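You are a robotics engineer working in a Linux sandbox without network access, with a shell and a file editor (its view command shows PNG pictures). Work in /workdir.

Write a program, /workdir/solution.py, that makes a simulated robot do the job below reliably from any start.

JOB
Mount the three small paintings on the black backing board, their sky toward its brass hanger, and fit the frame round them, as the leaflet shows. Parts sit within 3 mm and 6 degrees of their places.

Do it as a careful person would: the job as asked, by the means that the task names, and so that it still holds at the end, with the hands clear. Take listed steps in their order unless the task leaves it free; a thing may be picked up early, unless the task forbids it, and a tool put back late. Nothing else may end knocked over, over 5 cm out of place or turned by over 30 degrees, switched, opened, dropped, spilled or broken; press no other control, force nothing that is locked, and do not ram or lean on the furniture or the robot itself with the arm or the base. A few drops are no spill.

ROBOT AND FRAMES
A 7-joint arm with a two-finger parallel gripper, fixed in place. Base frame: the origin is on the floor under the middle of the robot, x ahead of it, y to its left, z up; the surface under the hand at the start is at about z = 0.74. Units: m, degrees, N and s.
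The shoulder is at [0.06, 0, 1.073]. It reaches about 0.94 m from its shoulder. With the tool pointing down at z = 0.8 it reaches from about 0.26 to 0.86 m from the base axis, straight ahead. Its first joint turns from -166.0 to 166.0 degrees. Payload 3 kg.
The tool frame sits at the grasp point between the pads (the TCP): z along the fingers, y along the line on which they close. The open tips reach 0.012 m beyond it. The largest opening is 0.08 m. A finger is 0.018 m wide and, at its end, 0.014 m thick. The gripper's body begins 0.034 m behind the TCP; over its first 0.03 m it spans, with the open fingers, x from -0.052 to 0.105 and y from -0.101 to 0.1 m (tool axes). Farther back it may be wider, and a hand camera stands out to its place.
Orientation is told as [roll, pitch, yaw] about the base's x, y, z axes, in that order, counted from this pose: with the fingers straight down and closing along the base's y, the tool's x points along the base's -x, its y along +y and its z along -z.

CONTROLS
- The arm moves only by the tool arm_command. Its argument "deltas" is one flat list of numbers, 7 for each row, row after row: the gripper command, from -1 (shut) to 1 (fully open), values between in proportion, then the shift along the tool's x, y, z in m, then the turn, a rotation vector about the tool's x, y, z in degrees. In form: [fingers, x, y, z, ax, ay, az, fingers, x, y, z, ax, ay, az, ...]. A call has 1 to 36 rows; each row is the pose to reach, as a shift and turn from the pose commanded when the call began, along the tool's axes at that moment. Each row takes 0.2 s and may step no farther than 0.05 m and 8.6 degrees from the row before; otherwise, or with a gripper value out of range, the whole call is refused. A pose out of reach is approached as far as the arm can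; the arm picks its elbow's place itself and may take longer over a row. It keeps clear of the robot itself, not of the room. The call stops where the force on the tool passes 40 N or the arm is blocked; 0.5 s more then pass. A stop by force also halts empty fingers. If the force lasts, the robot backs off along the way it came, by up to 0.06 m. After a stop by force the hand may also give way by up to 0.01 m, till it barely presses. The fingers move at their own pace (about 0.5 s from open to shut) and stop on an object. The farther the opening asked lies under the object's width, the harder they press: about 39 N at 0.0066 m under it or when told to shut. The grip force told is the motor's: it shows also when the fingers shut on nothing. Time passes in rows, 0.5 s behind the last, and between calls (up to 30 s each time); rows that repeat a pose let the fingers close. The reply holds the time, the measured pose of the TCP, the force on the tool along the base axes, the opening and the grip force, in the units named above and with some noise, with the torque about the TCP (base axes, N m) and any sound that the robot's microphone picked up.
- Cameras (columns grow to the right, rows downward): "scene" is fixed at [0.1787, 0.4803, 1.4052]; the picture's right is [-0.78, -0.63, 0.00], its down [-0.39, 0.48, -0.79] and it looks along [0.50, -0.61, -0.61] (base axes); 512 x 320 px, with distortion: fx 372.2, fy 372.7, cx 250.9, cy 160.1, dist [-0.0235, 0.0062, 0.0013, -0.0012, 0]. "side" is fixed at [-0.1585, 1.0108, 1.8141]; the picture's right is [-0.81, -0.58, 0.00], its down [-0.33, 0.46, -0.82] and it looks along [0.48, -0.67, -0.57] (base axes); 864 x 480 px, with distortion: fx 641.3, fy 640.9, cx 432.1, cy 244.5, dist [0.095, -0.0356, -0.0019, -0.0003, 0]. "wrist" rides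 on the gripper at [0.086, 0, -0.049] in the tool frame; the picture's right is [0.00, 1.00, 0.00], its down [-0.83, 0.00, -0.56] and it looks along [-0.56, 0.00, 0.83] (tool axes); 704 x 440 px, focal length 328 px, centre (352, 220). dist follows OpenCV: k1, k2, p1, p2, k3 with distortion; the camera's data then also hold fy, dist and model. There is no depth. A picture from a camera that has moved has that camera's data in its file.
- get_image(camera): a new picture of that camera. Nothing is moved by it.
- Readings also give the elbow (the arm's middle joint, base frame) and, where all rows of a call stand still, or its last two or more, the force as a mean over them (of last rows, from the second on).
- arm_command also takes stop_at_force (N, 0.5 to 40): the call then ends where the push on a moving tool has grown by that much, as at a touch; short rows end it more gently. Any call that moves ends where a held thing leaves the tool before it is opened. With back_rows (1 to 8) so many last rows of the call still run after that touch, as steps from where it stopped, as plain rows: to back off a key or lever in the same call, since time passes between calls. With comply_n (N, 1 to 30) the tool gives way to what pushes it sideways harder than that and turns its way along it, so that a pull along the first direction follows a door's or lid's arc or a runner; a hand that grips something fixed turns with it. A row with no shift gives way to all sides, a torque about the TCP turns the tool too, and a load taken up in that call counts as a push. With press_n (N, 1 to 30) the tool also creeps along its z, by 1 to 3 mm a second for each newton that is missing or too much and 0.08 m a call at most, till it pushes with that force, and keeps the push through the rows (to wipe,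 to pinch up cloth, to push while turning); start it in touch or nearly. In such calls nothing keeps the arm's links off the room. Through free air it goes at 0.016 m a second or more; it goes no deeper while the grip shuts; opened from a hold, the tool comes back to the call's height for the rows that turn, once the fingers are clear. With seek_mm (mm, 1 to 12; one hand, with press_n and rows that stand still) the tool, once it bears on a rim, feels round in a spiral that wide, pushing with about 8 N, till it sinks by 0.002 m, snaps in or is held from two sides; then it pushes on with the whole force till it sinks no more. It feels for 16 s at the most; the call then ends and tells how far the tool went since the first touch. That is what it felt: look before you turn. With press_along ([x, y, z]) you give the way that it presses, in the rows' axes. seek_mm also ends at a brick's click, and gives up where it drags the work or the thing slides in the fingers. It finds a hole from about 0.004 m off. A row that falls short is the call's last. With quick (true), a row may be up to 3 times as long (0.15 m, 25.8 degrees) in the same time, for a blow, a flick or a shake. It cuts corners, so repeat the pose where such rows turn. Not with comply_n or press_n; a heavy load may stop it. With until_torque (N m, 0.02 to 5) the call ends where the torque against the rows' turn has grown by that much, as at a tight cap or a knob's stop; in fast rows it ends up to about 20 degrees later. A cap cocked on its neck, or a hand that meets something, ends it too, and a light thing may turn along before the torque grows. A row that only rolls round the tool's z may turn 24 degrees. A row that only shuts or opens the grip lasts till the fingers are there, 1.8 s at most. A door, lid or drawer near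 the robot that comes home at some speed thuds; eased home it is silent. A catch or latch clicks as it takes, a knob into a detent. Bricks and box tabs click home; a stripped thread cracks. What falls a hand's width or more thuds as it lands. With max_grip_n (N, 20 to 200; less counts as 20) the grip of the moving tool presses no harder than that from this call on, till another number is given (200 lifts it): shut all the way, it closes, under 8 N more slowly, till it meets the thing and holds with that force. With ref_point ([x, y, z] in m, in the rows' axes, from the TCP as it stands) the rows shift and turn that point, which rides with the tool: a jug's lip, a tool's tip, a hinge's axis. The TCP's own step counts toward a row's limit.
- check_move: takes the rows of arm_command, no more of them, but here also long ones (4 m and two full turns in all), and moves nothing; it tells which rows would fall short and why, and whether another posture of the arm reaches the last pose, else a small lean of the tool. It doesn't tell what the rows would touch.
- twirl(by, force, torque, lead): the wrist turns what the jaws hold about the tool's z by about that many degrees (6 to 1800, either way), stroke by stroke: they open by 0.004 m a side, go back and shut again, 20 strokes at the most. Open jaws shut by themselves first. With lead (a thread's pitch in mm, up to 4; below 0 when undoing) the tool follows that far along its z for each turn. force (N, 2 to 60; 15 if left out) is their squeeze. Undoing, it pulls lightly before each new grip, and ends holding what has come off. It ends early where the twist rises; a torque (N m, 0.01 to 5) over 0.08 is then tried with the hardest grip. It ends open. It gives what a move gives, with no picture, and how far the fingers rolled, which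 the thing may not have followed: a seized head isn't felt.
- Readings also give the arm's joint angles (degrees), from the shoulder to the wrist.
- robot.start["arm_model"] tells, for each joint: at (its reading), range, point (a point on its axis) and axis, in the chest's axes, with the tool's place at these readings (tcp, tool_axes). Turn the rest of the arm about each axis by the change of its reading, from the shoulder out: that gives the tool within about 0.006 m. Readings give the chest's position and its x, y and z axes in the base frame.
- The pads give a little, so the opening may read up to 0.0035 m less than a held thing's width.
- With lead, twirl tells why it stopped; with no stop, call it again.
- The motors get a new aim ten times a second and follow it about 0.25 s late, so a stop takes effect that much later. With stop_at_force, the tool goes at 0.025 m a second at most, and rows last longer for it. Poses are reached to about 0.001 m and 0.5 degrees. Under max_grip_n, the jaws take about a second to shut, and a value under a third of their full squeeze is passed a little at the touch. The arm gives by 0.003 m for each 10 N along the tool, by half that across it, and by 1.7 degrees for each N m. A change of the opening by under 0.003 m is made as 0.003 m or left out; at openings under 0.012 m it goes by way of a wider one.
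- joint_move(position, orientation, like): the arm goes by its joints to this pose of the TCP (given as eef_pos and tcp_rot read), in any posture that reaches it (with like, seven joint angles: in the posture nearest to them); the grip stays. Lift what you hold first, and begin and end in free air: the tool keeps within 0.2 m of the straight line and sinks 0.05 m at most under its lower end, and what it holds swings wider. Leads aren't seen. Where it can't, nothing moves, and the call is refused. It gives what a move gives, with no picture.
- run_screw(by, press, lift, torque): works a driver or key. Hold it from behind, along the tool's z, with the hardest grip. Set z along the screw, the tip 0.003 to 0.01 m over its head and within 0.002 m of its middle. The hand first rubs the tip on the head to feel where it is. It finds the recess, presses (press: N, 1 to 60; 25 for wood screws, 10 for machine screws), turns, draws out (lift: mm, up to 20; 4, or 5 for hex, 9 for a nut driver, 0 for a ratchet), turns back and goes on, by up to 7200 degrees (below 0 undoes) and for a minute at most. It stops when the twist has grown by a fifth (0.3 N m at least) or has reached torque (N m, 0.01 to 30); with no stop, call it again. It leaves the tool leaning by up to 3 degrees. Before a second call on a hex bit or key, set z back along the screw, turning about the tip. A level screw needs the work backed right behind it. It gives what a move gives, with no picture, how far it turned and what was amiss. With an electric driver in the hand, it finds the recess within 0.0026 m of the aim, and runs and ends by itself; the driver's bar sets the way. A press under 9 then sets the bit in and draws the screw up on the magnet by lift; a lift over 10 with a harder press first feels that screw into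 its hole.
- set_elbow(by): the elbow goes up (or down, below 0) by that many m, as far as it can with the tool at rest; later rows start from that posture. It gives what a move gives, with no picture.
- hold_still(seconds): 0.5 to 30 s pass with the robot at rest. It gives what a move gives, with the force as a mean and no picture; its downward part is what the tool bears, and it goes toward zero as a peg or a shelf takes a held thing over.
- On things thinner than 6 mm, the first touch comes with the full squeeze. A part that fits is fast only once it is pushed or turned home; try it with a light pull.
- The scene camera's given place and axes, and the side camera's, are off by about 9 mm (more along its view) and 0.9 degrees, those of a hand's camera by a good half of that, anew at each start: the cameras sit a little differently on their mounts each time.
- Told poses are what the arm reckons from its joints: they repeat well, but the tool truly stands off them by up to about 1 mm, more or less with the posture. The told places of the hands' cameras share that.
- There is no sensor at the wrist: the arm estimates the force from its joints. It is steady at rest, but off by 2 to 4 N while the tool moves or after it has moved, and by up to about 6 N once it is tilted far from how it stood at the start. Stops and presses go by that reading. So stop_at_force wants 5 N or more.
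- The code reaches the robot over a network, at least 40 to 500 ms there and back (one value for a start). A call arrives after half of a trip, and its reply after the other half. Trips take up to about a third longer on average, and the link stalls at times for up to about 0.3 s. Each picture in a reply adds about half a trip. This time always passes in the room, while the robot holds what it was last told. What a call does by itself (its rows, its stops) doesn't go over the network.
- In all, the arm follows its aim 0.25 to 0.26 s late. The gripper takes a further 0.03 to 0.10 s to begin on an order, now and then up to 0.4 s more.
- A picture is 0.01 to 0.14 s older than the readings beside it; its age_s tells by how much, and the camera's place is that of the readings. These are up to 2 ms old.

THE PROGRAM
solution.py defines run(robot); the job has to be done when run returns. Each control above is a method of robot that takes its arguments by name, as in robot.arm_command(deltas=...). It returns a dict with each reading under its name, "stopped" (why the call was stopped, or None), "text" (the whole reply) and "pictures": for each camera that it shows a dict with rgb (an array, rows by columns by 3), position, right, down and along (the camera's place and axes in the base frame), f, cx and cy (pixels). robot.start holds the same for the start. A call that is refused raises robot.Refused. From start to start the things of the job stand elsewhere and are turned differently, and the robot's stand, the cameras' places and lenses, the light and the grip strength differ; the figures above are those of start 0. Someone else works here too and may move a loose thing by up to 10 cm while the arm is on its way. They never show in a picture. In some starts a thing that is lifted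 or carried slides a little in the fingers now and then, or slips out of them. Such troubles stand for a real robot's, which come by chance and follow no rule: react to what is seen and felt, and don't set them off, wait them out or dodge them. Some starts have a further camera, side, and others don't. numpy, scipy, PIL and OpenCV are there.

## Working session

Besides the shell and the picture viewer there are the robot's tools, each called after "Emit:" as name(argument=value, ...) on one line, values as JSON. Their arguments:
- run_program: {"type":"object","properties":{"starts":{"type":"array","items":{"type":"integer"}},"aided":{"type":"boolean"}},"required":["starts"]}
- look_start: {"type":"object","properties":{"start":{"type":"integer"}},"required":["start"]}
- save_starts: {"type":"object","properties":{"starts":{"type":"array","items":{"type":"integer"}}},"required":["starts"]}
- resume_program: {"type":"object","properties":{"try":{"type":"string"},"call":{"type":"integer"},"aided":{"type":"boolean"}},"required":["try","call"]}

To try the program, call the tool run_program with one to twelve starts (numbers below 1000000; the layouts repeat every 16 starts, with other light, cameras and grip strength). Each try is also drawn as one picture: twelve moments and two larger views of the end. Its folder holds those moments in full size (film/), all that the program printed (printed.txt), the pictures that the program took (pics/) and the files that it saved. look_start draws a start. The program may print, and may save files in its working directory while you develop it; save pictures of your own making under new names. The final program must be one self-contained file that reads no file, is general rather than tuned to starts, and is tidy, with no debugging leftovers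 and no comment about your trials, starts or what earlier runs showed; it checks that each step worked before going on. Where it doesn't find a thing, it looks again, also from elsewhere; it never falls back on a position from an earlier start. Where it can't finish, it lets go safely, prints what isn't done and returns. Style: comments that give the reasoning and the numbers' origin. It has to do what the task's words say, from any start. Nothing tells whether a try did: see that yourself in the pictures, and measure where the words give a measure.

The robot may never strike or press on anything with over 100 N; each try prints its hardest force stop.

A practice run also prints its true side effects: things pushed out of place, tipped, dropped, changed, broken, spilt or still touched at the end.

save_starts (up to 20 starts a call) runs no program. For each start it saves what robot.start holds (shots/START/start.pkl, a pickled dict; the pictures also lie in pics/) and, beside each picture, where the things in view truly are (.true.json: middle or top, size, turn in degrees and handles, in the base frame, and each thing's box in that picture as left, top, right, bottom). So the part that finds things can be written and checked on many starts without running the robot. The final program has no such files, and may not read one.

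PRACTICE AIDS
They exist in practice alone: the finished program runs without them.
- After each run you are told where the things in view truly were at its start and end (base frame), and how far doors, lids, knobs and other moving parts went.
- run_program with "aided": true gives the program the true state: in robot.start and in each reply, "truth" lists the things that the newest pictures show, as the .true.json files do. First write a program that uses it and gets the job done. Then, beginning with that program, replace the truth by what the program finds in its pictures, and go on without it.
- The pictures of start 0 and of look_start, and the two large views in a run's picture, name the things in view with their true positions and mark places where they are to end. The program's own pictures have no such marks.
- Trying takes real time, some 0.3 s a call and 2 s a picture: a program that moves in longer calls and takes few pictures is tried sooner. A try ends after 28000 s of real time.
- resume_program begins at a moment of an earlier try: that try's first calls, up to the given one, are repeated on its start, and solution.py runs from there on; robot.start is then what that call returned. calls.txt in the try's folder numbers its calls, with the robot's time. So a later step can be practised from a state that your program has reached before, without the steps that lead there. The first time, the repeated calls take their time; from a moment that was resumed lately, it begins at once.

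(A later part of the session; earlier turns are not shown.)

```bash
cd /workdir && sed -n 1,420p src/d_job.py
```

```text
# --------------------------------------------------------------------------- the job

WORK_AREA = (0.25, 0.98, -0.75, 0.75)  # all that the arm can reach of the table
CLEAR = TABLE + 0.05  # nothing on the table but the leaflet stands higher than 37 mm
LEAD_IN = 22 * MM  # room for a finger between a tray and a moulding that is laid beside it
TROUBLES = 20  # so many setbacks are put up with before the job is given up

# A way to take a part: the tool's pose in the part's frame as the jaws close, the part's pose in
# the tool's frame once they have squared it, and the opening to come down with.
Grasp = collections.namedtuple("Grasp", "cost tool hold gap")


def grasps(model, pose, crosswise=False):
    """The ways to take a part across its width as it rests, with what speaks against each."""
    _, foot, width, height = stance_of(model, pose)
    length = model.length
    if crosswise:
        foot, length, width = foot @ turn("z", 90), width, length
    elif model in PAINTINGS:  # if its long sides are hemmed in, its ends may be free
        yield from grasps(model, pose, True)
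    reach = length / 2 - (19 if model in PAINTINGS else 30) * MM  # off corners and mitres
    alongs = np.linspace(-reach, reach, 9 if model is LONG else 5)
    # How far the fingertips go below the top. A seated moulding stands only 10 mm above the
    # paintings, so the deeper grasps on it serve just to move it to a better place.
    depths = (12, 9, 6.5) if model in PAINTINGS else (8.5, 12, 16)
    # The jaws square a part that is askew. That lets the hand stay more upright over a leaning
    # part, and lean away from the robot for a far one, whichever way that one lies.
    askews = [(0, 0, 6), (0, 0, 3)]  # roll, yaw and the play (mm) beside each pad
    if model is not LONG:
        askews += [(0, yaw, 3) for yaw in (-50, -34, -18, 18, 34, 50)]
    if abs(roll_of(pose @ foot)) > 8:
        askews += [(-roll_of(pose @ foot) / 2, 0, play) for play in (6, 3)]
    for flip, lean, depth, (roll, yaw, play) in itertools.product(
            (0, 180), (0, -8, 8, -16, 16, -25, 25, 35, 45), depths, askews):
        slant = np.radians(abs(roll) + abs(yaw))
        gap = width / np.cos(slant) + 28 * MM * np.tan(slant) + 2 * play * MM
        if gap > 0.082 or (abs(lean) > 16 and depth < 10):  # or only the pads' corners would hold
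            continue
        tip = FINGERTIP * np.cos(np.radians(lean)) + 9 * MM * np.sin(np.radians(abs(lean)))
        hand = flat(0, 0, height / 2 - depth * MM + tip, flip) @ turn("y", lean) @ DOWN
        askew = turn("xz", (roll, yaw)) @ hand
        cost = (abs(lean) / 15 + abs(roll) / 15 + abs(yaw) / 9 + (play < 6) * 0.5 + 2 * crosswise
                + abs(depth - depths[0]) / 4 * (model in PAINTINGS)
                + abs(roll_of(pose @ foot @ askew @ DOWN)) / 8)
        for along in alongs:
            middle = foot @ shift(along, 0, height / 2)
            yield Grasp(cost + 3 * abs(along) / length, middle @ askew, inv(middle @ hand),
                        min(gap, 0.08))


def gripped_width(model, hold):
    return np.ptp(carry(hold, model.corners)[:, 1])


def seen_free(views, points, masks):
    """For each point, whether some picture shows free ground behind it."""
    return np.max([sample(mask * view.open, view.pixels(points))
                   for view, mask in zip(views, masks)], axis=0) > 0.5


def drawn_up(tool, height):
    """The tool's pose moved upward, but in the plane of the pads, so that they touch nothing."""
    upward = UP - tool[2, 1] * tool[:3, 1]
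    return shift(*(upward * height / upward[2])) @ tool


class Job:
    def __init__(self, robot):
        self.arm = Arm(robot)
        self.board = None  # the board's pose
        self.leaflet = None  # the leaflet's pose
        self.seated = set()  # the steps whose parts have been seen in their places
        self.loose = []  # (model, pose) of the parts that lie about
        self.wide = []  # the latest wide views
        self.grasp = None  # how the held part was taken
        self.hold = None  # its pose in the tool's frame, as last measured
        self.stance = None  # how it rested when it was taken
        self.failed = []  # tool poses at which a grasp has failed

    # ---- what is where

    def riders(self):
        return [STEPS[step] for step in sorted(self.seated)]

    def assembly(self):
        return [(BOARD, self.board)] + [(model, self.board @ at) for model, at in self.riders()]

    def meets_assembly(self, points):
        """Which points lie in the board, its pegs or a seated part, or within 1 mm of the board."""
        local = carry(inv(self.board), points)
        return occupied(local, self.riders()) | np.any(
            [solid.holds(local, 1.5 * MM) for solid in BOARD.solids], axis=0)

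    def held(self, view):
        return [(self.arm.load, view.tool @ self.hold)] if self.arm.load else []

    def clear_of_leaflet(self, tool):
        points = np.r_[BODY, finger_corners(0.08, 1), finger_corners(0.08, -1)]
        if self.arm.load:
            points = np.r_[points, carry(self.hold, self.arm.load.corners)]
        return self.leaflet is None or not LEAFLET.holds(
            carry(inv(self.leaflet @ LEAFLET_AXES) @ tool, points), 12 * MM).any()

    def route(self, goal):
        """Stops on the way through free air; none if there is no way.

        Where the leaflet or the arm's reach forbids the straight way, the tool turns nearer to
        the robot.
        """
        start = self.arm.tool
        backs = sorted(itertools.product((0, 0.06, 0.12, 0.18, 0.24), repeat=2), key=sum)
        for first, last in backs:
            stops = [drawn_back(start, first)] * bool(first) + [drawn_back(goal, last)] * bool(last)
            stops.append(goal)
            if all(self.clear_of_leaflet(pose) and reachable(pose, 0.3)
                   for a, b in zip([start] + stops, stops)
                   for pose in between(a, b, np.linspace(0.1, 1, 16))):
                return stops
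        return []

    def can_go(self, above, goal):
        stops = self.route(above)
        return bool(stops) and self.arm.can_go(*stops, goal)

    def go(self, goal):
        stops = self.route(goal)
        if not stops:
            raise Trouble("there is no free way for the hand")
        for stop in stops:
            self.arm.move(stop)

    def look_at(self, target, distance, down, turn_by=0):
        """A picture of the target; from nearer the robot, or less steep, if the arm needs that."""
        outward = turn("z", azimuth(target))[:3, 0]
        choices = itertools.product(np.arange(-0.1, 0.21, 0.02), range(0, down - 35, 8))
        for back, flatter in sorted(choices, key=lambda c: abs(c[0]) + c[1] / 400):
            tool = aim(target - back * outward, distance, azimuth(target) + turn_by, down - flatter)
            if reachable(tool) and self.clear_of_leaflet(tool) and tool[2, 3] > CLEAR + 0.03:
                self.go(tool)
                break
        return self.arm.look()

    def look_twice(self, target, distance, apart_by):
        """Two views, apart both along and across the line of sight: each edge gets its height."""
        across = turn("z", azimuth(target))[:3, 1] * apart_by / 2
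        return [self.look_at(target - across, distance, 52),
                self.look_at(target + across, distance, 84)]

    def find_board(self, views):
        """Search the whole table for the board, with whatever sits on it by now."""
        pattern = [mark for mark in BOARD.pattern
                   if not occupied(np.array([*mark[:2], 17]) * MM, self.riders(), 6 * MM)]
        for model, at in self.riders():
            pattern += [(*np.round(carry(at, np.array(mark[:3]) * MM) / MM)[:2], mark[2] + 9,
                         *mark[3:]) for mark in model.pattern if mark[4] > 0]
        (score, guess), = search(views, pattern, WORK_AREA, TABLE)
        # The height is left free, as the camera may not be calibrated yet.
        found = fit(views, BOARD, guess, lying(guess, 20, 5, 0.5, 10), (), 12 * MM, self.riders())
        if score > 0.7 and found.share > 0.6:
            self.board = flat(*found.pose[:2, 3], TABLE, yaw_of(found.pose))
            return True
        return False

    def seek_board(self):
        for x, y in ((0.64, 0), (0.62, -0.3), (0.62, 0.3), (0.48, 0)):
            self.go(aim((x, y, TABLE), 0.55, 0, 72))
            picture = self.arm.picture()
            if self.arm.camera.table is None:
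                self.arm.camera.balance(picture)
            view = View(self.arm.camera, picture, self.arm.gap)
            if self.find_board([view]):
                return view
        raise Trouble("the backing board was not found")

    def track_board(self, views, hidden, radius, yaw_slack):
        """Refit the board near its last pose; tells whether it was still there.

        Mouldings sit on their pegs within 0.4 mm and count as part of the board. Paintings have
        1.2 mm of play, so they only hide it. The height is left as free as the arm is unsure of
        its own: else edges that are seen at a slant would draw the board aside.
        """
        guess = flat(*self.board[:2, 3], TABLE, yaw_of(self.board))
        paintings = [part for part in self.assembly() if part[0] in PAINTINGS]
        found = fit(views, BOARD, guess, lying(guess, 3, 1, 0.01, yaw_slack), [*hidden, *paintings],
                    radius, [part for part in self.riders() if part[0] not in PAINTINGS])
        if found.share > 0.6:
            self.board = found.pose
        return found.share > 0.6

    def find_leaflet(self, views):
        x, y = self.board[:2, 3]
        (score, pose), = search(views, LEAFLET_PATTERN, (x, x + 0.35, y - 0.25, y + 0.25), TABLE,
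                                turn_step=2)
        if score > 0.5:
            self.leaflet = pose

    def calibrate(self):
        """Find how the camera really sits: seen from all round, the board must stay put.

        Views on one circle can't tell a turn of the camera from a turn of the board, so the far
        view is used as well, and the near ones aim beside the board's middle.
        """
        camera = self.arm.camera
        views = [self.seek_board()]
        self.find_leaflet(views)
        views += [self.look_at(self.board[:3, 3] + (0, side, 0), 0.25, down, by) for by, down, side
                  in ((-90, 56, -0.04), (180, 66, 0.04), (90, 56, -0.04), (0, 75, 0.04))]
        pose = self.board
        for radius in (20 * MM, 4 * MM):
            pose = fit(views, BOARD, pose, lying(pose, 20, 0.02, 0.01, 5), (), radius,
                       calibrate=True).pose
        if min(fit([view], BOARD, pose, slack(0.01, 0.01), (), MM).share for view in views) < 0.5:
            camera.error = np.eye(4)
            raise Trouble("the board moved while the camera was calibrated")
        self.board, camera.calibrated = pose, True

    def look_round(self):
        """A wide view to either side of the board, where the trays stand."""
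        x, y = self.board[:2, 3]
        self.wide = [self.look_at((x + 0.01, y + side, TABLE), 0.5, 72) for side in (-0.27, 0.27)]
        self.find_leaflet(self.wide)

    def survey(self, wanted):
        """Find the loose parts; if the wanted one doesn't show, look closer, patch by patch."""
        x, y = self.board[:2, 3]
        self.look_round()
        self.loose = []
        for model in (*PAINTINGS, LONG, SHORT):
            self.loose += [(model, found.pose) for found in
                           find_parts(self.wide, model, WORK_AREA, self.assembly() + self.loose)]
        patches = [(x, y)] + [(px, y + dy) for dy in (-0.2, -0.45, 0.2, 0.45) for px in (0.45, 0.72)]
        for px, py in patches:
            if any(model is wanted for model, _ in self.loose):
                return
            views = [self.look_at((px, py + side, TABLE), 0.3, down)
                     for side, down in ((-0.05, 60), (0.05, 76))]
            area = (px - 0.2, px + 0.2, py - 0.2, py + 0.2)
            for floor in TRAY_TOP + np.array([0, 14, 28]) * MM:  # it may lie on other parts
                fits = find_parts(views, wanted, area, self.assembly() + self.loose, floor, 3 * MM)
                self.loose += [(wanted, found.pose) for found in fits]
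        if not any(model is wanted for model, _ in self.loose):
            raise Trouble(f"no loose {wanted.name} was found")

    def inspect(self, step):
        """Measure which parts sit in their places, up to and including this step."""
        steps = self.seated | set(range(step + 1))
        for apart_by in (0.12, -0.12, 0.16):
            views = self.look_twice(self.board[:3, 3] + 0.015 * UP, 0.25, apart_by)
            expected = [(STEPS[i][0], self.board @ STEPS[i][1]) for i in steps - self.seated]
            if not self.track_board(views, expected, 10 * MM, 1):
                self.seek_board()
                continue
            sitting = {i for i in steps if self.sits(i, views, steps)}
            if sitting >= self.seated or apart_by > 0.12:  # a seated part gets a second look
                self.seated = sitting
                return
        raise Trouble("the board could not be measured")

    def sits(self, step, views, steps):
        model, seat = STEPS[step]
        others = [(BOARD, self.board)] + [(STEPS[i][0], self.board @ STEPS[i][1])
                                          for i in steps - {step}]
        found = fit(views, model, self.board @ seat, slack(3, 3), others, 3 * MM)
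        error = inv(self.board @ seat) @ found.pose
        # The job allows 3 mm and 6 degrees. Down on its block or pegs, a part is within 1.2 mm
        # and 3 degrees; if it isn't down, one end at least stands 7 mm too high.
        raised = (carry(error, model.corners) - model.corners)[:, 2].max()
        return (found.share > 0.55 and raised < 3 * MM and np.hypot(*error[:2, 3]) < 2.7 * MM
                and abs(yaw_of(error)) < 5 and is_it(views, model, found.pose, others))

    # ---- taking a part

    def can_mount(self, step, hold):
        """Whether the hand, holding the part so, has the reach and room to seat it."""
        model, seat = STEPS[step]
        tool = self.board @ seat @ inv(hold)
        ends = carry(hold, model.corners)[:, 0]
        # One end has to be in the picture, which stops 88 mm from the TCP, to fix it lengthwise.
        # And the pads, 9 mm to either side of the TCP, have to lie wholly on the part.
        if not (9 * MM < ends.max() < 88 * MM and ends.min() < -9 * MM):
            return False
        hand = np.r_[finger_points(gripped_width(model, hold) + 8 * MM), BODY]
        early = shift(z=1.5 * MM) @ tool  # it may be let go that much above its seat
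        return (reachable(tool) and tilt_of(tool @ DOWN) < 20
                and not self.meets_assembly(carry(early, hand)).any())

    def choose_grasp(self, model, pose, views, suits):
        """The best grasp of the part at `pose`; one whose hold `suits` what follows, if any."""
        # Wood and paint mark what is in the way, except where the exact shape is known.
        exact = [carry(at, thing.corners) for thing, at in [(model, pose)] + self.assembly()]
        ground = [np.max([1 - np.maximum(view.cue("wood"), view.cue("paint"))]
                         + [view.outline(corners, 1) for corners in exact], 0) for view in views]
        table = [view.cue("table") for view in views]

        def drawbacks(grasp):
            tool = pose @ grasp.tool
            if not (reachable(tool, 0.35) and reachable(drawn_up(tool, 0.05), 0.35)
                    and self.clear_of_leaflet(tool)):
                return np.inf
            points = carry(tool, np.r_[finger_points(grasp.gap), finger_points(grasp.gap + 3 * MM),
                                       BODY])
            height = points[:, 2] - 1.5 * MM  # the arm and the pictures may be that far off
            if (height.min() < TABLE
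                    or (~seen_free(views, points, table) & (height < TRAY_TOP)).any()):
                return np.inf
            low = points[height < max(CLEAR - 13 * MM, height.min() + 0.01)]
            blocked = (~seen_free(views, low, ground) | self.meets_assembly(low)).sum()
            cost = min(0.5 * blocked, 10) + 0.02 * blocked + 3 * (not reachable(tool))
            cost += np.interp(strain(tool), (0, 0.9, 1), (0, 0.5, 4))
            cost += 3 * sum(np.less(apart(tool, other), (8 * MM, 12)).all() for other in self.failed)
            if not suits(grasp.hold):  # it will only be carried elsewhere: the deeper the better
                cost += 4 + 100 * (inv(stance_of(model, pose).foot) @ grasp.tool)[2, 3]
            return cost

        # Best first: a grasp's drawbacks are worked out only when it comes to the top.
        queue = [(grasp.cost, i, grasp, False) for i, grasp in enumerate(grasps(model, pose))]
        heapq.heapify(queue)
        refusals = 0
        while queue[0][0] < np.inf and refusals < 25:
            cost, i, grasp, judged = queue[0]
            tool = pose @ grasp.tool
            if judged and self.can_go(drawn_up(tool, 0.05), tool):
                return grasp._replace(cost=cost)
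            refusals += judged
            heapq.heapreplace(queue, (np.inf if judged else cost + drawbacks(grasp), i, grasp, True))
        raise Trouble(f"the {model.name} is out of reach")

    def examine(self, model, pose):
        """Two close views from either side of a loose part; it may have been moved meanwhile."""
        for _ in range(3):
            middle = model.middle(pose)
            views = self.look_twice(middle, 0.3 if model is LONG else 0.22, 0.1)
            x, y = middle[:2]
            fits = find_parts(views, model, (x - 0.13, x + 0.13, y - 0.13, y + 0.13),
                              self.assembly() + [part for part in self.loose if part[0] is not model],
                              max(carry(pose, model.corners)[:, 2].min(), TRAY_TOP), 3 * MM)
            if not fits:
                break
            moved, pose = min(((apart(found.pose, pose)[0], found.pose) for found in fits),
                              key=lambda pair: pair[0])
            if moved < 0.04:
                return pose, views
        raise Trouble(f"the {model.name} is not where it was")

    def take(self, model, pose, views, suits):
        """Grip the part and lift it clear."""
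        arm = self.arm
        grasp = self.choose_grasp(model, pose, views, suits)
        self.failed.append(pose @ grasp.tool)  # until it has worked
        self.go(drawn_up(pose @ grasp.tool, 0.05))
        view = arm.look()
        others = self.assembly() + self.loose
        if fit([view], model, pose, slack(0.5, 0.5), others, 2 * MM).share < 0.6:
            raise Trouble(f"the {model.name} has been moved")
        tool = fit(views + [view], model, pose, slack(3, 3), others, 2 * MM).pose @ grasp.tool
        arm.open_to(grasp.gap)
        arm.move(drawn_up(tool, 0.022))
        if arm.feel(tool, step=3 * MM) and apart(arm.tool, tool)[0] > 2.5 * MM:
            raise Trouble(f"the fingers met something beside the {model.name}")
        arm.open_to(0)
        if abs(arm.gap - gripped_width(model, grasp.hold)) > 2.5 * MM:
            raise Trouble(f"the grip on the {model.name} reads {arm.gap / MM:.0f} mm")
        self.failed.pop()
        arm.load, self.grasp, self.hold = model, grasp, grasp.hold
        self.stance = stance_of(model, pose)
        self.lift()
        self.measure_hold(arm.look())

    def lift(self):
        """Straight up, until the part and the hand are above all that lies about."""
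        points = np.r_[carry(self.hold, self.arm.load.corners), BODY]
        self.arm.rise(max(CLEAR - carry(self.arm.tool, points)[:, 2].min(), 2 * MM))

    def measure_hold(self, view):
        """See how the part sits in the fingers; it can only slide and swing between the pads."""
        model, pads = self.arm.load, shift(z=7 * MM)  # the middle of where the pads touch it
        hold = twist(untwist(self.hold @ inv(self.grasp.hold)) * (1, 0, 1, 0, 1, 0)) @ self.grasp.hold

        def fit_from(guess, radius):
            return fit([view], model, guess, slack((4, 1, 1.5), (0.4, 6, 0.4)), self.assembly(),
                       radius, pivot=inv(hold) @ pads)

        def merit(found):  # not the share alone: with its end out of view a part has little to miss
            return found.hits * found.share ** 2

        best = fit_from(view.tool @ hold, 3 * MM)
        if best.share < 0.88:
            slides = itertools.product((0, -4, 4, -10, 10, -17, 17), (0, 4), (0, -5, 5, -11, 11, -18, 18))
            rival = max((fit_from(view.tool @ shift(x * MM, 0, z * MM) @ turn("y", swing) @ hold, 5 * MM)
                         for x, z, swing in slides), key=merit)
            if merit(rival) > 1.2 * merit(best):
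                best = rival
        best = fit_from(best.pose, 2 * MM)
        if best.share < 0.55:
            raise Trouble(f"the {model.name} can't be made out in the fingers")
        self.hold = inv(view.tool) @ best.pose

    # ---- putting it down

    def lay_down(self, place):
        """Set the held part down as it rested before, with the middle of its foot at `place`."""
        arm = self.arm
        self.go(shift(z=CLEAR - place[2, 3]) @ place @ inv(self.hold @ self.stance.foot))
        self.measure_hold(arm.look())
        arm.move(shift(z=0.02) @ place @ inv(self.hold @ self.stance.foot))
        self.let_go()
        return place @ inv(self.stance.foot)

    def can_lay(self, place, held_foot):
        tool = place @ inv(held_foot)
        return reachable(tool) and reachable(shift(z=0.05) @ tool) and self.clear_of_leaflet(tool)

    def set_aside(self):
        """Lay the held part on free, level ground from where it is easy to take."""
        model, arm, held_foot = self.arm.load, self.arm, self.hold @ self.stance.foot
        x, y = model.length / 2 + 0.02, self.stance.width / 2 + 0.03  # with room for the fingers
        footprint = grid(np.linspace(-x, x, 15), np.linspace(-y, y, 7), (0,))
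        grounds = [(TABLE, [view.cue("table") for view in self.wide]),
                   (TRAY_TOP, [view.cue("tray") for view in self.wide])]
        choices = []
```

```bash
cd /workdir && sed -n 421,900p src/d_job.py; cat src/z_debug.py; cat dev/build.sh dev/lg.sh dev/ed.py
```

```text
        for x, y, yaw, (floor, masks) in itertools.product(
                np.arange(0.4, 0.71, 0.03), np.arange(-0.51, 0.52, 0.03), range(0, 360, 30), grounds):
            place = flat(x, y, floor, yaw)
            if np.hypot(x, y) < 0.72 and self.can_lay(place, held_foot):
                hand = carry(place @ inv(held_foot), BODY)
                points = np.r_[carry(place, footprint), hand[hand[:, 2] < CLEAR - 12 * MM]]
                distance, angle = way_length(arm.tool, place @ inv(held_foot))
                awkward = abs((yaw - azimuth((x, y)) + 45) % 180 - 90) / 400
                choices.append((distance + angle / 600 + awkward
                                + 0.05 * (~seen_free(self.wide, points, masks)).sum(), place))
        for _, place in sorted(choices, key=lambda choice: choice[0])[:12]:
            if self.can_go(shift(z=0.05) @ place @ inv(held_foot), place @ inv(held_foot)):
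                return self.lay_down(place)
        raise Trouble(f"there is no room to lay the {model.name} down")

    def let_go(self):
        """Lower the held part until it rests on whatever is below, and open."""
        arm = self.arm
        low = carry(arm.tool @ self.hold, arm.load.corners)[:, 2].min()
        if low > CLEAR + 0.01:
            arm.rise(CLEAR - low)
            low = CLEAR
        arm.feel(shift(z=TABLE - 2 * MM - low) @ arm.tool, 6, 2 * MM)
        self.release()

    def release(self):
        self.arm.open_to(self.arm.gap + 8 * MM)
        self.arm.rise(0.05)

    def line_up(self, step, offset):
        """Bring the part to an offset from its seat, measuring it and the board in one picture."""
        arm, seat = self.arm, STEPS[step][1]
        for _ in range(4):
            if not self.can_mount(step, self.hold):
                return False
            self.go(self.board @ seat @ offset @ inv(self.hold))
            view = arm.look()
            self.measure_hold(view)
            # This picture shows one end of the board only, which tells little of its yaw.
            if not self.track_board([view], self.held(view), 5 * MM, 0.1):
                raise Trouble("the board is not where it was")
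            distance, angle = apart(view.tool @ self.hold, self.board @ seat @ offset)
            if distance < 2 * MM and angle < 1.5:
                return self.can_mount(step, self.hold)
        return False

    def mount(self, step):
        """Seat the held part and let go; False if it has to be taken anew for that."""
        model, seat = STEPS[step]
        arm = self.arm
        # A short moulding comes down 4 mm outside its place, clear of the long ones' mitres.
        outside = -4 * MM if model is SHORT else 0
        # The parts drop in from about 1.2 mm off. If one catches, the next try is aimed beside.
        for x, y in ((0, 0), (0, 0), (0, 1), (0, -1), (1, 0), (-1, 0)):
            if not (self.line_up(step, shift(0, outside, CLEAR - TABLE - PLATE_TOP))
                    and self.line_up(step, shift(0, outside, PEG_HEIGHT + 4 * MM))):
                break
            goal = self.board @ seat @ shift(x * MM, y * MM) @ inv(self.hold)
            arm.move(shift(z=PEG_HEIGHT + 2 * MM) @ goal)
            arm.feel(shift(z=-1.5 * MM) @ goal)
            # A part that has caught on a peg or block stands 7 mm high at that end, so at least
            # half of that in its middle. It may have swung in the fingers, so it is measured anew.
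            self.measure_hold(arm.look())
            error = inv(self.board @ seat) @ arm.tool @ self.hold
            if abs(error[2, 3]) < 2.5 * MM and tilt_of(error) < 5:
                self.release()
                return True
            self.lift()
        self.lift()
        return False

    # ---- standing a moulding up

    def free_edges(self, model, pose):
        """Spots on the trays' edges with room to tip the moulding over them, the freest first.

        Each is the tray's pose and, in its frame, a pose at table level with +y toward the tray.
        """
        x, y = model.length / 2 + 0.008, LEAD_IN + 0.034
        outside = np.r_[grid(np.linspace(-x, x, 21), np.linspace(-y, -0.012, 6), (0,)),
                        grid((-0.015, 0, 0.015), (-y - 0.01, -y - 0.02), (0,))]
        inside = np.r_[grid(np.linspace(-x, x, 21), (0.006, 0.014, 0.022), (0.006,)),
                       grid((-0.015, 0, 0.015), np.linspace(0.03, 0.07, 5), (0.006,))]
        own = [view.outline(carry(pose, model.corners), 2) for view in self.wide]
        table = [np.maximum(view.cue("table"), mask) for view, mask in zip(self.wide, own)]
        ground = [np.maximum(view.cue("tray"), mask) for view, mask in zip(self.wide, table)]
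        spots = [flat(along, -0.15, 0, 0) for along in np.linspace(-0.08, 0.08, 9)]
        spots += [flat(0.11 * side, along, 0, 90 * side) for side in (-1, 1)
                  for along in np.linspace(-0.12, 0.08, 11)]
        choices, y = [], self.board[1, 3]
        for y_range in ((y - 0.45, y - 0.15), (y + 0.15, y + 0.45)):
            (score, guess), = search(self.wide, TRAY.pattern, (0.4, 0.9, *y_range), TABLE, cell=6 * MM)
            tray = fit(self.wide, TRAY, guess, lying(guess, 10, 0.05, 0.01, 5), self.loose, 12 * MM)
            for spot in spots if score > 0.6 and tray.share > 0.5 else ():
                blocked = ((~seen_free(self.wide, carry(tray.pose @ spot, outside), table)).sum()
                           + (~seen_free(self.wide, carry(tray.pose @ spot, inside), ground)).sum())
                # A push aimed at the tray's middle doesn't turn it.
                cost = blocked + 10 * abs(inv(spot)[0, 3]) + 2 * apart(tray.pose @ spot, pose)[0]
                if reachable(tray.pose @ spot @ flat(0, 0, 0.03, 0) @ DOWN) or reachable(
                        tray.pose @ spot @ flat(0, 0, 0.03, 180) @ DOWN):
                    choices.append((cost, tray.pose, spot))
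        choices.sort(key=lambda choice: choice[0])
        return [choice[1:] for choice in choices if choice[0] < choices[0][0] + 4]

    def stand_up(self, model, pose):
        """Give a moulding that isn't upright a quarter turn about its length; tells its new pose.

        The hand can't roll far enough for that before its body meets the table, and a push alone
        only slides the moulding. So it is laid beside a tray, holes toward it, and tipped over the
        tray's edge.
        """
        self.look_round()
        edges = self.free_edges(model, pose)
        pose, views = self.examine(model, pose)
        stance = stance_of(model, pose)
        if not stance.quarters:
            return pose
        beside = flat(0, -LEAD_IN - stance.width / 2, 0, 0 if stance.quarters > 0 else 180)

        def in_reach(hold):
            return [(tray, spot) for tray, spot in edges
                    if self.can_lay(tray @ spot @ beside, hold @ stance.foot)]

        self.take(model, pose, views, in_reach)
        if not in_reach(self.hold):
            return self.set_aside()
        tray, spot = in_reach(self.hold)[0]
        pose = self.lay_down(tray @ spot @ beside)
        views = self.look_twice(carry(tray, spot[:3, 3]), 0.3 if model is LONG else 0.22, 0.1)
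        part = fit(views, model, pose, lying(pose, 3, 1, 1, 3), self.loose, 5 * MM)
        tray = fit(views, TRAY, tray, lying(tray, 3, 0.05, 0.01, 1),
                   self.loose + self.assembly() + [(model, part.pose)], 5 * MM)
        if part.share < 0.6 or tray.share < 0.5:
            raise Trouble(f"the {model.name} does not lie beside the tray")
        x, y, _ = carry(inv(tray.pose @ spot), model.middle(part.pose))
        edge = tray.pose @ spot @ shift(x)
        self.tip_over(edge, y - stance.width / 2, stance.width)
        # It now stands on the tray and juts out by the tray's thickness.
        return (edge @ shift(0, stance.height / 2 - 6 * MM, 6 * MM + stance.width / 2) @ turn("x", -90)
                @ flat(0, 0, -stance.height / 2, yaw_of(beside)) @ inv(stance.foot))

    def tip_over(self, edge, back, width):
        """With one pad, slide the moulding up to the tray and roll it over the tray's top edge.

        `back` is the y of its rear face in the edge's frame. The pad goes on an arc round that
        edge and a few millimetres further: the light tray gives way, which keeps the moulding
        gently pinched between the two whatever the errors.
        """
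        arm, gap = self.arm, width + 12 * MM
        flip = min((0, 180), key=lambda yaw: abs(wrist_turn(edge @ turn("z", yaw) @ DOWN) - 45))

        def pad_at(y, z):
            return edge @ flat(0, y + gap / 2, z + FINGERTIP, flip) @ DOWN

        start = pad_at(back - 6 * MM, 10 * MM)  # the other finger passes 4 mm over the tray
        self.go(shift(z=0.04) @ start)
        arm.open_to(gap)
        if arm.feel(start, step=3 * MM):
            raise Trouble("the fingers met something beside the tray")
        arm.feel(pad_at(1.5 * MM - width, 10 * MM), 12, 3 * MM)
        angles = np.radians(np.linspace(12, 106, 20))  # it stands by itself from about 80 degrees
        radii = width + np.linspace(0.3, 1.2, 20) * MM
        ahead = np.interp(angles, (0, 1.2), (1.5 * MM, 4.5 * MM))
        arm.send([pad_at(y, z) for y, z in zip(ahead - radii * np.cos(angles),
                                               6 * MM + radii * np.sin(angles))], stop_at_force=14)
        arm.rise(0.04)

    # ---- the whole

    def do_step(self, step):
        model, seat = STEPS[step]
        if not any(kind is model for kind, _ in self.loose):
            self.survey(model)
        # Of two like mouldings, take the one that lies upright and nearer to this seat.
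        index = min((i for i, (kind, _) in enumerate(self.loose) if kind is model), key=lambda i: (
            tilt_of(self.loose[i][1]) > 45, apart(self.loose[i][1], self.board @ seat)[0]))
        pose = self.loose.pop(index)[1]
        for _ in range(6):
            self.arm.open_to(0.08)
            if self.arm.elbow < 1.2:
                self.arm.raise_elbow()
            pose, views = self.examine(model, pose)
            if stance_of(model, pose).quarters:
                pose = self.stand_up(model, pose)
                continue
            self.take(model, pose, views, lambda hold: self.can_mount(step, hold))
            if self.mount(step):
                break
            pose = self.set_aside()
        self.arm.open_to(0.08)
        self.inspect(step)
        if step not in self.seated:
            raise Trouble(f"the {model.name} does not sit in its place")

    def free_hand(self):
        """After a setback: lay down what is held, open without sweeping anything away, rise."""
        arm = self.arm
        if arm.load:
            try:
                self.lift()
                self.set_aside()
            except Trouble:
                if arm.load:
                    self.let_go()
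        elif arm.tool[2, 3] < CLEAR + 0.02:
            arm.open_to(arm.gap + 4 * MM)
            arm.rise(0.05)
        arm.open_to(0.08)

    def open_steps(self):
        return [step for step in range(len(STEPS)) if step not in self.seated]

    def work(self):
        for troubles in range(TROUBLES):
            try:
                self.free_hand()
                if not self.arm.camera.calibrated:
                    self.calibrate()
                elif self.open_steps():
                    self.loose = []
                    self.inspect(self.open_steps()[0])
                while self.open_steps():
                    self.do_step(self.open_steps()[0])
                return
            except Trouble as trouble:
                print(f"Setback: {trouble}.")


def run(robot):
    job = Job(robot)
    job.work()
    try:
        job.free_hand()
        job.go(aim((0.55, 0, TABLE), 0.4, 0, 56))
    except Trouble as trouble:
        print(f"Could not draw the hand back: {trouble}.")
    for step in job.open_steps():
        print(f"Not done: the {STEPS[step][0].name} is not in its place.")
    if not job.open_steps():
        print("Done: the paintings and the frame sit in their places.")


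# ======== DEV ONLY ========
import time as _t, pickle as _pk, traceback as _tb
_print = print
_LOG = open('log.txt', 'w'); _N = [0, 0, 0.0]; _VIEWS = []
def log(*a): _print(f'[{_N[0]} t{_N[2]:.0f}]', *a, file=_LOG, flush=True)
def print(*a): _print(f'[{_N[0]}]', *a); log('PRINT', *a)
def show(T): return f'({T[0,3]*1e3:.1f},{T[1,3]*1e3:.1f},{T[2,3]*1e3:.1f}) y{yaw_of(T):.1f} t{tilt_of(T):.1f}'
def rel(T): u = untwist(T); return f'{np.round(u[:3]*1e3,1)} {np.round(np.degrees(u[3:]),1)}'
class _Robot:
    def __init__(s, r): s.r = r; s.start = r.start; s.Refused = r.Refused
    def __getattr__(s, n):
        def f(**k):
            o = getattr(s.r, n)(**k); _N[0] += 1; _N[2] = o.get('time_s', _N[2])
            if n == 'arm_command':
                log('  arm', len(k['deltas'])//7, {a: b for a, b in k.items() if a != 'deltas'} or '', o['eef_pos'], o['tcp_rot'], 'F', o['contact_force'], 'gap', o['finger_gap'], o['stopped'] or '', 'elbow z', o['elbow'][2], [l for l in o['text'].split('\n') if 'sound' in l or 'reach' in l] or '')
            elif n == 'set_elbow': log('  elbow', o['elbow'], o['eef_pos'])
            elif n == 'check_move' and 'every row' not in o['text']: log('  check', o['text'][:300].replace('\n', ' '))
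            return o
        return f
_vi = View.__init__
def _v(s, camera, picture, gap):
    _vi(s, camera, picture, gap); s.n = _N[0]
    _pk.dump(dict(picture=picture, gap=gap, error=camera.error, table=camera.table, mount=camera.told_mount), open(f'v{s.n:03d}.pkl', 'wb'))
View.__init__ = _v
_fit = fit; _FITS = []
def fit(views, model, guess, spread, others=(), radius=8*MM, riders=(), pivot=shift(), calibrate=False):
    f = _fit(views, model, guess, spread, others, radius, riders, pivot, calibrate)
    _FITS.append(dict(call=_N[0], views=[v.n for v in views], model=model.name, guess=guess, spread=spread, radius=radius, pivot=pivot, pose=f.pose, share=f.share, others=[(m.name, p) for m, p in others], riders=[(m.name, p) for m, p in riders]))
    if (radius < 11*MM and not (radius == 5*MM and model is not BOARD)) or model is BOARD: log(f'    fit#{len(_FITS)-1}', model.name[:6], [v.n for v in views], f'{f.share:.2f} {f.hits}', show(f.pose), 'd', rel(inv(guess) @ f.pose))
    return f
def _wrap(name, after=None):
    g = getattr(Job, name)
    def f(s, *a):
        log('>', name, *[x.name if isinstance(x, Model) else x for x in a if isinstance(x, (int, Model))]); r = g(s, *a)
        if after: log('<', name, after(s, r, *a))
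        return r
    setattr(Job, name, f)
_wrap('calibrate', lambda s, r: f'cam {rel(s.arm.camera.error)} board {show(s.board)} leaflet {show(s.leaflet)}')
_wrap('survey', lambda s, r, w: '; '.join(m.name[:6] + show(p) for m, p in s.loose))
_wrap('inspect', lambda s, r, st: f'{sorted(s.seated)} board {show(s.board)}')
_wrap('choose_grasp', lambda s, r, *a: f'cost {r.cost:.1f} {rel(r.tool @ DOWN)} gap {r.gap:.4f}')
_wrap('measure_hold', lambda s, r, v: rel(inv(s.hold) @ DOWN @ (turn('z', 180) if s.hold[0, 0] > 0 else np.eye(4))) + ' part ' + show(v.tool @ s.hold))
_wrap('examine', lambda s, r, *a: show(r[0]) + f' roll {roll_of(r[0]):.0f}')
_wrap('free_edges', lambda s, r, *a: [show(t @ p) for t, p in r[:3]] + [len(r)])
for _n in ('take', 'mount', 'set_aside', 'do_step', 'seek_board', 'stand_up', 'tip_over', 'lay_down'): _wrap(_n)
_run = run
def run(robot):
    t0 = _t.process_time()
    try: _run(_Robot(robot))
    except Exception: print(_tb.format_exc())
    finally: _pk.dump(_FITS, open('fits.pkl', 'wb')); print(f'time {_N[2]:.0f} cpu {_t.process_time()-t0:.0f}')
#!/bin/bash
# build.sh [final]
cd /workdir; if [ "$1" = final ]; then cat src/[a-y]_*.py > solution.py; else cat src/[a-z]_*.py > solution.py; fi; python -m py_compile solution.py && wc -l solution.py
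#!/bin/bash
# lg.sh RUN from to [all]
f=$(ls -d /workdir/runs/$1*|head -1)/log.txt
awk -v a=$2 -v b=$3 '{n=substr($1,2)+0; if(n>=a&&n<=b)print}' $f | grep -v '> measure_hold\|> choose_grasp' | if [ -z "$4" ]; then grep -v '  arm \|fit#'; else cat; fi | sed 's/elbow z [0-9.]*//; s/stop_at_force/sf/' | cut -c1-${W:-170}
def sub(path, old, new, count=1):
    s=open(path).read()
    assert old in s, (path, old[:60])
    open(path,'w').write(s.replace(old,new,count))
def span(path, a, b, new):
    s=open(path).read(); i=s.index(a); j=s.index(b,i)
    open(path,'w').write(s[:i]+new+s[j:])
A,B,C,D,Z=['/workdir/src/'+n+'.py' for n in ('a_geometry','b_vision','c_arm','d_job','z_debug')]
```

```bash
cd /workdir && cp -r src dev/src_v25 && ls runs | tail -20 && ls runs/025_start60 | head -20; W=200 dev/lg.sh 025_start60 690 724 all | grep -v 'fit#'; cat dev/rp.py
```

```text
022_start31
023_start37
023_start38
023_start47
024_start33
024_start37
024_start39
024_start40
025_start48
025_start49
025_start50
025_start51
025_start52
025_start53
025_start57
025_start58
025_start59
025_start60
025_start61
025_start62
calls.txt
film
film.png
fits.pkl
log.txt
pics
printed.txt
solution.py
v003.pkl
v005.pkl
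v008.pkl
v010.pkl
v012.pkl
v014.pkl
v016.pkl
v019.pkl
v021.pkl
v024.pkl
v030.pkl
v032.pkl
[690 t1544] < measure_hold [ 1.4 -0.7 29. ] [ 0.3 -0.1 -0.4] part (583.5,279.1,789.6) y82.3 t0.3
[690 t1544] > mount 5
[691 t1550]   arm 26  [0.6335, 0.0368, 0.8188] [0.3, -0.1, -178.4] F [-2.3, -2.5, -0.9] gap 0.019   
[692 t1550] < measure_hold [ 1.2 -0.6 29. ] [ 0.3  0.  -0.2] part (633.5,36.6,789.6) y-178.2 t0.3
[693 t1553]   arm 4  [0.6341, 0.0348, 0.7905] [0.3, -0.1, -178.0] F [-2.1, -2.1, -1.6] gap 0.019   
[694 t1553] < measure_hold [ 1.  -0.5 28.7] [-0.2 -0.6 -0.2] part (634.5,34.9,761.9) y-177.8 t0.7
[695 t1555]   arm 3  [0.6342, 0.0315, 0.7882] [-0.1, -0.4, -178.0] F [-2.4, -1.1, -1.6] gap 0.019   
[696 t1558]   arm 9 {'sf': 8} [0.6349, 0.0316, 0.7774] [0.0, -0.3, -178.0] F [-2.1, -1.8, 0.7] gap 0.019   
[697 t1558] < measure_hold [ 2.5 -0.4 27.8] [-0.3  0.8  0. ] part (636.0,31.6,749.5) y-178.0 t1.3
[698 t1560]   arm 2  [0.635, 0.0313, 0.7769] [-0.2, -0.6, -178.0] F [-2.7, -1.5, 1.6] gap 0.027   
[699 t1562]   arm 4  [0.6346, 0.0312, 0.8263] [-0.4, -0.7, -178.0] F [-2.8, -1.9, -1.3] gap 0.027   
[700 t1564]   arm 2  [0.6346, 0.0311, 0.8262] [-0.4, -0.7, -178.0] F [-2.8, -1.9, -1.3] gap 0.0802   
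[700 t1564] > inspect 5
[701 t1569]   arm 21  [0.6, -0.0542, 0.867] [-0.3, -2.5, 83.1] F [-2.6, -1.5, -1.5] gap 0.0802   
[702 t1574]   arm 21  [0.5666, -0.1374, 0.9087] [0.1, -3.7, -15.0] F [-1.6, -0.8, -1.8] gap 0.0802   
[704 t1578]   arm 9  [0.6762, -0.0381, 0.9198] [-0.2, 27.8, -3.7] F [-2.4, -2.3, -0.3] gap 0.0802   
[705 t1578] < inspect [0, 1, 2, 3, 4, 5] board (639.0,-95.5,739.3) y-87.9 t0.0
[705 t1578] > do_step 6
[706 t1580]   arm 2  [0.6762, -0.0381, 0.9199] [-0.1, 27.8, -3.7] F [-2.4, -2.4, -0.3] gap 0.0802   
[706 t1580] > examine short moulding
[707 t1584]   arm 15  [0.6645, -0.3849, 0.8932] [0.0, -1.0, -32.1] F [-1.9, -3.4, -1.6] gap 0.0802   ['out of reach, approached as far as the arm can: row 12 (row 12: joint 1 at its end (1 is at the s
[708 t1585]   elbow [0.3859, 0.0089, 1.096] [0.6645, -0.3849, 0.8932]
[709 t1586]   arm 4  [0.6645, -0.3849, 0.8931] [0.0, -1.0, -32.2] F [-1.7, -3.2, -1.6] gap 0.0802   ['out of reach, approached as far as the arm can: row 1 (row 1: joint 1 at its end (1 is at the shou
[709 t1586] PRINT Setback: a pose was out of reach.
[710 t1587]   arm 2  [0.6645, -0.3849, 0.8932] [0.0, -1.0, -32.2] F [-1.7, -3.1, -1.4] gap 0.0802   
[710 t1587] > inspect 6
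[711 t1590]   arm 11  [0.5655, -0.1386, 0.9088] [-0.3, -4.3, -15.2] F [-1.5, -2.8, -1.6] gap 0.0802   
[713 t1594]   arm 9  [0.6745, -0.0381, 0.9183] [-0.4, 28.1, -3.4] F [-3.7, -2.2, -0.2] gap 0.0802   
[714 t1594] < inspect [0, 1, 2, 3, 4, 5] board (638.8,-95.3,740.3) y-87.9 t0.0
[714 t1594] > do_step 6
[714 t1594] > survey short moulding
[715 t1599]   arm 15  [0.5762, -0.3203, 1.1452] [-0.3, 15.8, -31.7] F [-1.9, -2.0, -1.9] gap 0.0802   
[717 t1604]   arm 18  [0.5663, 0.1507, 1.1451] [-0.2, 16.0, 16.4] F [-2.7, -1.8, -0.5] gap 0.0802   
[718 t1604] < survey short (731.2,-405.1,744.1) y-4.5 t1.9; short (906.9,-220.0,777.5) y-84.5 t121.0
[719 t1616]   arm 2  [0.5663, 0.1505, 1.1451] [-0.2, 16.0, 16.4] F [-2.4, -1.9, -0.7] gap 0.0802   
[719 t1616] > examine short moulding
[720 t1622]   arm 24  [0.662, -0.3939, 0.899] [-0.1, -2.8, -32.2] F [-2.7, -3.0, -2.0] gap 0.0802   ['out of reach, approached as far as the arm can: row 21 (row 21: joint 1 at its end (1 is at the sh
[721 t1623]   elbow [0.385, 0.0091, 1.099] [0.6623, -0.3935, 0.8992]
[722 t1624]   arm 4  [0.6633, -0.3943, 0.8991] [-0.3, -3.3, -32.2] F [-2.5, -2.3, -2.3] gap 0.0802   ['out of reach, approached as far as the arm can: row 1 (row 1: joint 1 at its end (1 is at the sho
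[722 t1624] PRINT Setback: a pose was out of reach.
[723 t1625]   arm 2  [0.6631, -0.3941, 0.8992] [-0.3, -3.3, -32.2] F [-2.8, -2.3, -2.4] gap 0.0802   
[723 t1625] > inspect 6
[724 t1629]   arm 12  [0.566, -0.1377, 0.9108] [0.2, -3.8, -15.0] F [-2.2, -3.5, -0.6] gap 0.0802   
"""replay helpers: rp.py RUN fitno... -> /tmp/a.png"""
from lib import *
BY={m.name:m for m in (BOARD,TRAY,*PAINTINGS,LONG,SHORT)}
def rundir(r): return glob.glob(f'/workdir/runs/{r}*')[0]
def lv(r,n):
    d=pickle.load(open(f'{rundir(r)}/v{n:03d}.pkl','rb')); c=Camera.__new__(Camera); c.error=d['error']; c.table=d['table']; c.told_mount=d['mount']; c.calibrated=True
    v=View(c,d['picture'],d['gap']); v.raw=d['picture']['rgb']; v.n=n; return v
def fits(r): return pickle.load(open(f'{rundir(r)}/fits.pkl','rb'))
def th(l): return [(BY[n],p) for n,p in l]
def refit(r,k):
    F=fits(r)[k]; V=[lv(r,n) for n in F['views']]
    return V,F,fit(V,BY[F['model']],F['guess'],F['spread'],th(F['others']),F['radius'],th(F['riders']),F.get('pivot',np.eye(4)))
def ovl(r,k,scale=1):
    V,F,f=refit(r,k); print(k,F['model'],F['views'],round(F['share'],2),'now',round(f.share,2),show(f.pose))
    return [draw(v,[(BY[F['model']],f.pose)]+[(m,f.pose@p) for m,p in th(F['riders'])],scale,others=th(F['others'])) for v in V]
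if __name__=='__main__':
    ims=[]
    for a in sys.argv[2:]:
        ims+=[lv(sys.argv[1],int(a[1:])).raw] if a[0]=='v' else ovl(sys.argv[1],int(a))
    sheet(ims,'/tmp/a.png',3 if len(ims)>4 else 2,.9 if len(ims)>4 else 1.2)
```

```bash
cd /workdir && cat runs/025_start60/printed.txt | cut -c1-150 | head -40; W=150 dev/lg.sh 025_start60 170 700 | grep -v measure_hold | head -150
```

```text
[80] Setback: the sailing boat painting has been moved.
[104] Setback: the sailing boat painting slipped out of the fingers.
[129] Setback: the sailing boat painting can't be made out in the fingers.
[188] Setback: the long moulding slipped out of the fingers.
[357] Setback: the board is not where it was.
[428] Setback: the board is not where it was.
[458] Setback: the long moulding slipped out of the fingers.
[709] Setback: a pose was out of reach.
[722] Setback: a pose was out of reach.
[735] Setback: a pose was out of reach.
[748] Setback: a pose was out of reach.
[761] Setback: a pose was out of reach.
[774] Setback: a pose was out of reach.
[787] Setback: a pose was out of reach.
[800] Setback: a pose was out of reach.
[813] Setback: a pose was out of reach.
[826] Setback: a pose was out of reach.
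[839] Setback: a pose was out of reach.
[852] Setback: a pose was out of reach.
[865] Setback: a pose was out of reach.
[867] Not done: the short moulding is not in its place.
[867] time 2045 cpu 339
[173 t409] < inspect [0, 1, 2] board (648.4,-79.0,739.9) y-89.9 t0.0
[173 t409] > do_step 3
[174 t411] > examine long moulding
[178 t417] < examine (680.7,-289.4,747.0) y-4.6 t0.5 roll 0
[178 t417] > take long moulding
[179 t417] < choose_grasp cost 0.7 [-53.3   0.   29. ] [0. 0. 0.] gap 0.0320
[187 t432] > mount 3
[188 t436] PRINT Setback: the long moulding slipped out of the fingers.
[189 t437] > inspect 3
[193 t444] < inspect [0, 1, 2] board (648.5,-78.8,739.9) y-89.8 t0.0
[193 t444] > do_step 3
[193 t444] > survey long moulding
[197 t455] < survey long m(698.3,-206.8,758.9) y51.0 t71.3; long m(670.3,133.3,750.1) y-2.6 t1.7; short (569.1,278.8,748.3) y81.8 t1.4; short (728.1,-
[198 t466] > examine long moulding
[202 t473] < examine (671.2,134.3,745.9) y-2.6 t0.3 roll 0
[202 t473] > take long moulding
[203 t473] < choose_grasp cost 0.8 [-53.3   0.   29. ] [0. 0. 0.] gap 0.0320
[211 t488] > mount 3
[215 t501]   elbow [0.3039, -0.113, 1.2579] [0.6918, -0.1325, 0.7988]
[219 t506]   elbow [0.3059, -0.0812, 1.272] [0.6888, -0.1319, 0.8099]
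[220 t508] > set_aside
[221 t508] > lay_down
[228 t532] > examine long moulding
[232 t539] < examine (459.0,180.3,739.8) y90.0 t1.4 roll 1
[232 t539] > take long moulding
[233 t539] < choose_grasp cost 0.9 [-53.3   0.   29. ] [0. 0. 0.] gap 0.0320
[241 t555] > mount 3
[255 t582]   elbow [0.3029, -0.114, 1.26] [0.6875, -0.1371, 0.8196]
[256 t583] > set_aside
[257 t583] > lay_down
[265 t607]   elbow [0.273, -0.2362, 1.1461] [0.5396, -0.5089, 0.8145]
[265 t607] > examine long moulding
[270 t621] < examine (490.2,-479.2,740.3) y150.4 t2.9 roll -3
[270 t621] > take long moulding
[271 t621] < choose_grasp cost 1.0 [53.2  0.  29. ] [  0.   0. 180.] gap 0.0320
[279 t638] > mount 3
[290 t657] > set_aside
[291 t657] > lay_down
[298 t678] > examine long moulding
[302 t686] < examine (488.3,-151.3,740.3) y60.3 t1.1 roll 1
[302 t686] > take long moulding
[303 t686] < choose_grasp cost 0.9 [-53.3   0.   29. ] [0. 0. 0.] gap 0.0320
[311 t703] > mount 3
[323 t722]   elbow [0.3111, -0.0568, 1.2741] [0.6867, -0.1388, 0.8193]
[324 t724] > set_aside
[325 t724] > lay_down
[332 t747] > examine long moulding
[336 t755] < examine (455.1,179.8,739.7) y90.0 t1.2 roll 1
[336 t755] > take long moulding
[337 t755] < choose_grasp cost 0.8 [-53.3   0.   29. ] [0. 0. 0.] gap 0.0320
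[345 t771] > mount 3
[357 t796] PRINT Setback: the board is not where it was.
[359 t800]   elbow [0.299, -0.113, 1.265] [0.6842, -0.1443, 0.8171]
[360 t802] > set_aside
[361 t802] > lay_down
[368 t823] > inspect 3
[372 t832] < inspect [0, 1, 2] board (642.3,-91.1,739.9) y-89.1 t0.0
[372 t832] > do_step 3
[372 t832] > survey long moulding
[376 t842] < survey long m(522.1,-63.2,736.1) y89.9 t3.9; long m(677.2,-208.7,759.5) y-120.0 t87.9; short (568.8,280.3,746.5) y81.8 t0.3; short (727.6
[377 t850] > examine long moulding
[381 t857] < examine (519.3,-58.7,740.0) y89.9 t1.4 roll 1
[381 t857] > take long moulding
[382 t857] < choose_grasp cost 1.0 [-53.3   0.   29. ] [0. 0. 0.] gap 0.0320
[390 t874] > mount 3
[402 t894]   elbow [0.3081, -0.0783, 1.271] [0.6806, -0.1472, 0.814]
[403 t896] > set_aside
[404 t896] > lay_down
[411 t920] > examine long moulding
[415 t927] < examine (460.4,240.3,740.2) y89.8 t0.9 roll 1
[415 t927] > take long moulding
[416 t927] < choose_grasp cost 0.8 [-53.3   0.   29. ] [0. 0. 0.] gap 0.0320
[424 t946] > mount 3
[428 t954] PRINT Setback: the board is not where it was.
[429 t956] > set_aside
[430 t956] > lay_down
[437 t979] > inspect 3
[441 t987] < inspect [0, 1, 2] board (639.5,-94.8,739.8) y-88.3 t0.0
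[441 t987] > do_step 3
[441 t987] > survey long moulding
[445 t998] < survey long m(461.6,150.6,741.1) y90.3 t6.0; long m(676.3,-211.9,758.8) y-118.9 t88.0; short (568.6,280.6,746.1) y81.6 t0.6; short (728.7
[446 t1005] > examine long moulding
[450 t1012] < examine (458.2,150.9,739.5) y90.4 t2.1 roll 2
[450 t1012] > take long moulding
[451 t1012] < choose_grasp cost 1.0 [-53.3   0.   29. ] [0. 0. 0.] gap 0.0320
[458 t1027] PRINT Setback: the long moulding slipped out of the fingers.
[459 t1029] > inspect 3
[463 t1038] < inspect [0, 1, 2] board (639.4,-94.8,740.0) y-88.3 t0.0
[463 t1038] > do_step 3
[463 t1038] > survey long moulding
[467 t1048] < survey long m(450.1,138.8,750.9) y82.8 t88.1; long m(676.2,-211.6,759.7) y-119.0 t87.7; short (569.1,279.9,746.6) y81.9 t0.7; short (727
[468 t1056] > examine long moulding
[472 t1063] < examine (699.2,-224.8,759.3) y61.1 t91.0 roll -91
[472 t1063] > stand_up long moulding
[476 t1075] > free_edges long moulding
[476 t1075] < free_edges ['(531.1,-343.0,740.0) y-94.6 t0.0', '(529.5,-362.9,740.0) y-94.6 t0.0', '(534.3,-303.1,740.0) y-94.6 t0.0', 18]
[476 t1075] > examine long moulding
[480 t1083] < examine (699.2,-224.6,759.3) y61.1 t91.0 roll -91
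[480 t1083] > take long moulding
[481 t1083] < choose_grasp cost 0.5 [-26.6 -13.   13. ] [90.  0.  0.] gap 0.0380
[489 t1102] > lay_down
[499 t1125] > tip_over
[506 t1148] > examine long moulding
[510 t1158] < examine (536.5,-345.3,745.6) y85.3 t1.0 roll 1
[510 t1158] > take long moulding
[511 t1158] < choose_grasp cost 1.0 [-53.3   0.   29. ] [0. 0. 0.] gap 0.0320
[519 t1176] > mount 3
[529 t1194] > inspect 3
[533 t1203] < inspect [0, 1, 2, 3] board (639.4,-94.9,739.9) y-88.1 t0.0
[533 t1203] > do_step 4
[534 t1205] > examine long moulding
[538 t1213] < examine (449.8,137.9,749.8) y82.8 t89.9 roll -90
[538 t1213] > stand_up long moulding
[542 t1224] > free_edges long moulding
[542 t1224] < free_edges ['(529.6,205.4,740.0) y-92.5 t0.0', '(527.9,165.4,740.0) y-92.5 t0.0', '(527.0,145.5,740.0) y-92.5 t0.0', 18]
[542 t1224] > examine long moulding
[546 t1232] < examine (450.2,137.8,749.5) y82.8 t89.9 roll -90
[546 t1232] > take long moulding
[547 t1232] < choose_grasp cost 0.1 [  0. -13.  13.] [90.  0.  0.] gap 0.0380
[555 t1248] > lay_down
[565 t1267] > tip_over
[572 t1288] > examine long moulding
[576 t1296] < examine (526.3,206.5,749.9) y87.4 t89.7 roll -90
[576 t1296] > stand_up long moulding
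[580 t1311] > free_edges long moulding
[580 t1311] < free_edges ['(535.0,205.4,740.0) y-92.6 t0.0', '(533.2,165.4,740.0) y-92.6 t0.0', '(532.3,145.4,740.0) y-92.6 t0.0', 17]
[580 t1311] > examine long moulding
[584 t1319] < examine (526.9,206.1,749.9) y87.4 t90.2 roll -90
[584 t1319] > take long moulding
[585 t1319] < choose_grasp cost 0.1 [  0. -13.  13.] [90.  0.  0.] gap 0.0380
[593 t1334] > lay_down
[603 t1353] > tip_over
[610 t1374] > examine long moulding
[614 t1382] < examine (509.4,206.1,749.6) y87.4 t89.5 roll -89
[614 t1382] > stand_up long moulding
[618 t1394] > free_edges long moulding
[618 t1394] < free_edges ['(539.4,205.2,740.0) y-92.6 t0.0', '(537.6,165.2,740.0) y-92.6 t0.0', '(536.7,145.2,740.0) y-92.6 t0.0', 17]
[618 t1394] > examine long moulding
[622 t1402] < examine (509.4,206.2,749.7) y87.5 t89.8 roll -90
[622 t1402] > take long moulding
[623 t1402] < choose_grasp cost 0.1 [  0. -13.  13.] [90.  0.  0.] gap 0.0380
[631 t1417] > lay_down
[641 t1436] > tip_over
[648 t1458] > examine long moulding
[652 t1465] < examine (546.6,205.4,746.0) y87.4 t0.9 roll 1
[652 t1465] > take long moulding
[653 t1465] < choose_grasp cost 0.8 [-53.3   0.   29. ] [0. 0. 0.] gap 0.0320
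[661 t1484] > mount 4
[672 t1511] > inspect 4
[676 t1519] < inspect [0, 1, 2, 3, 4] board (639.1,-95.5,739.7) y-87.9 t0.0
```

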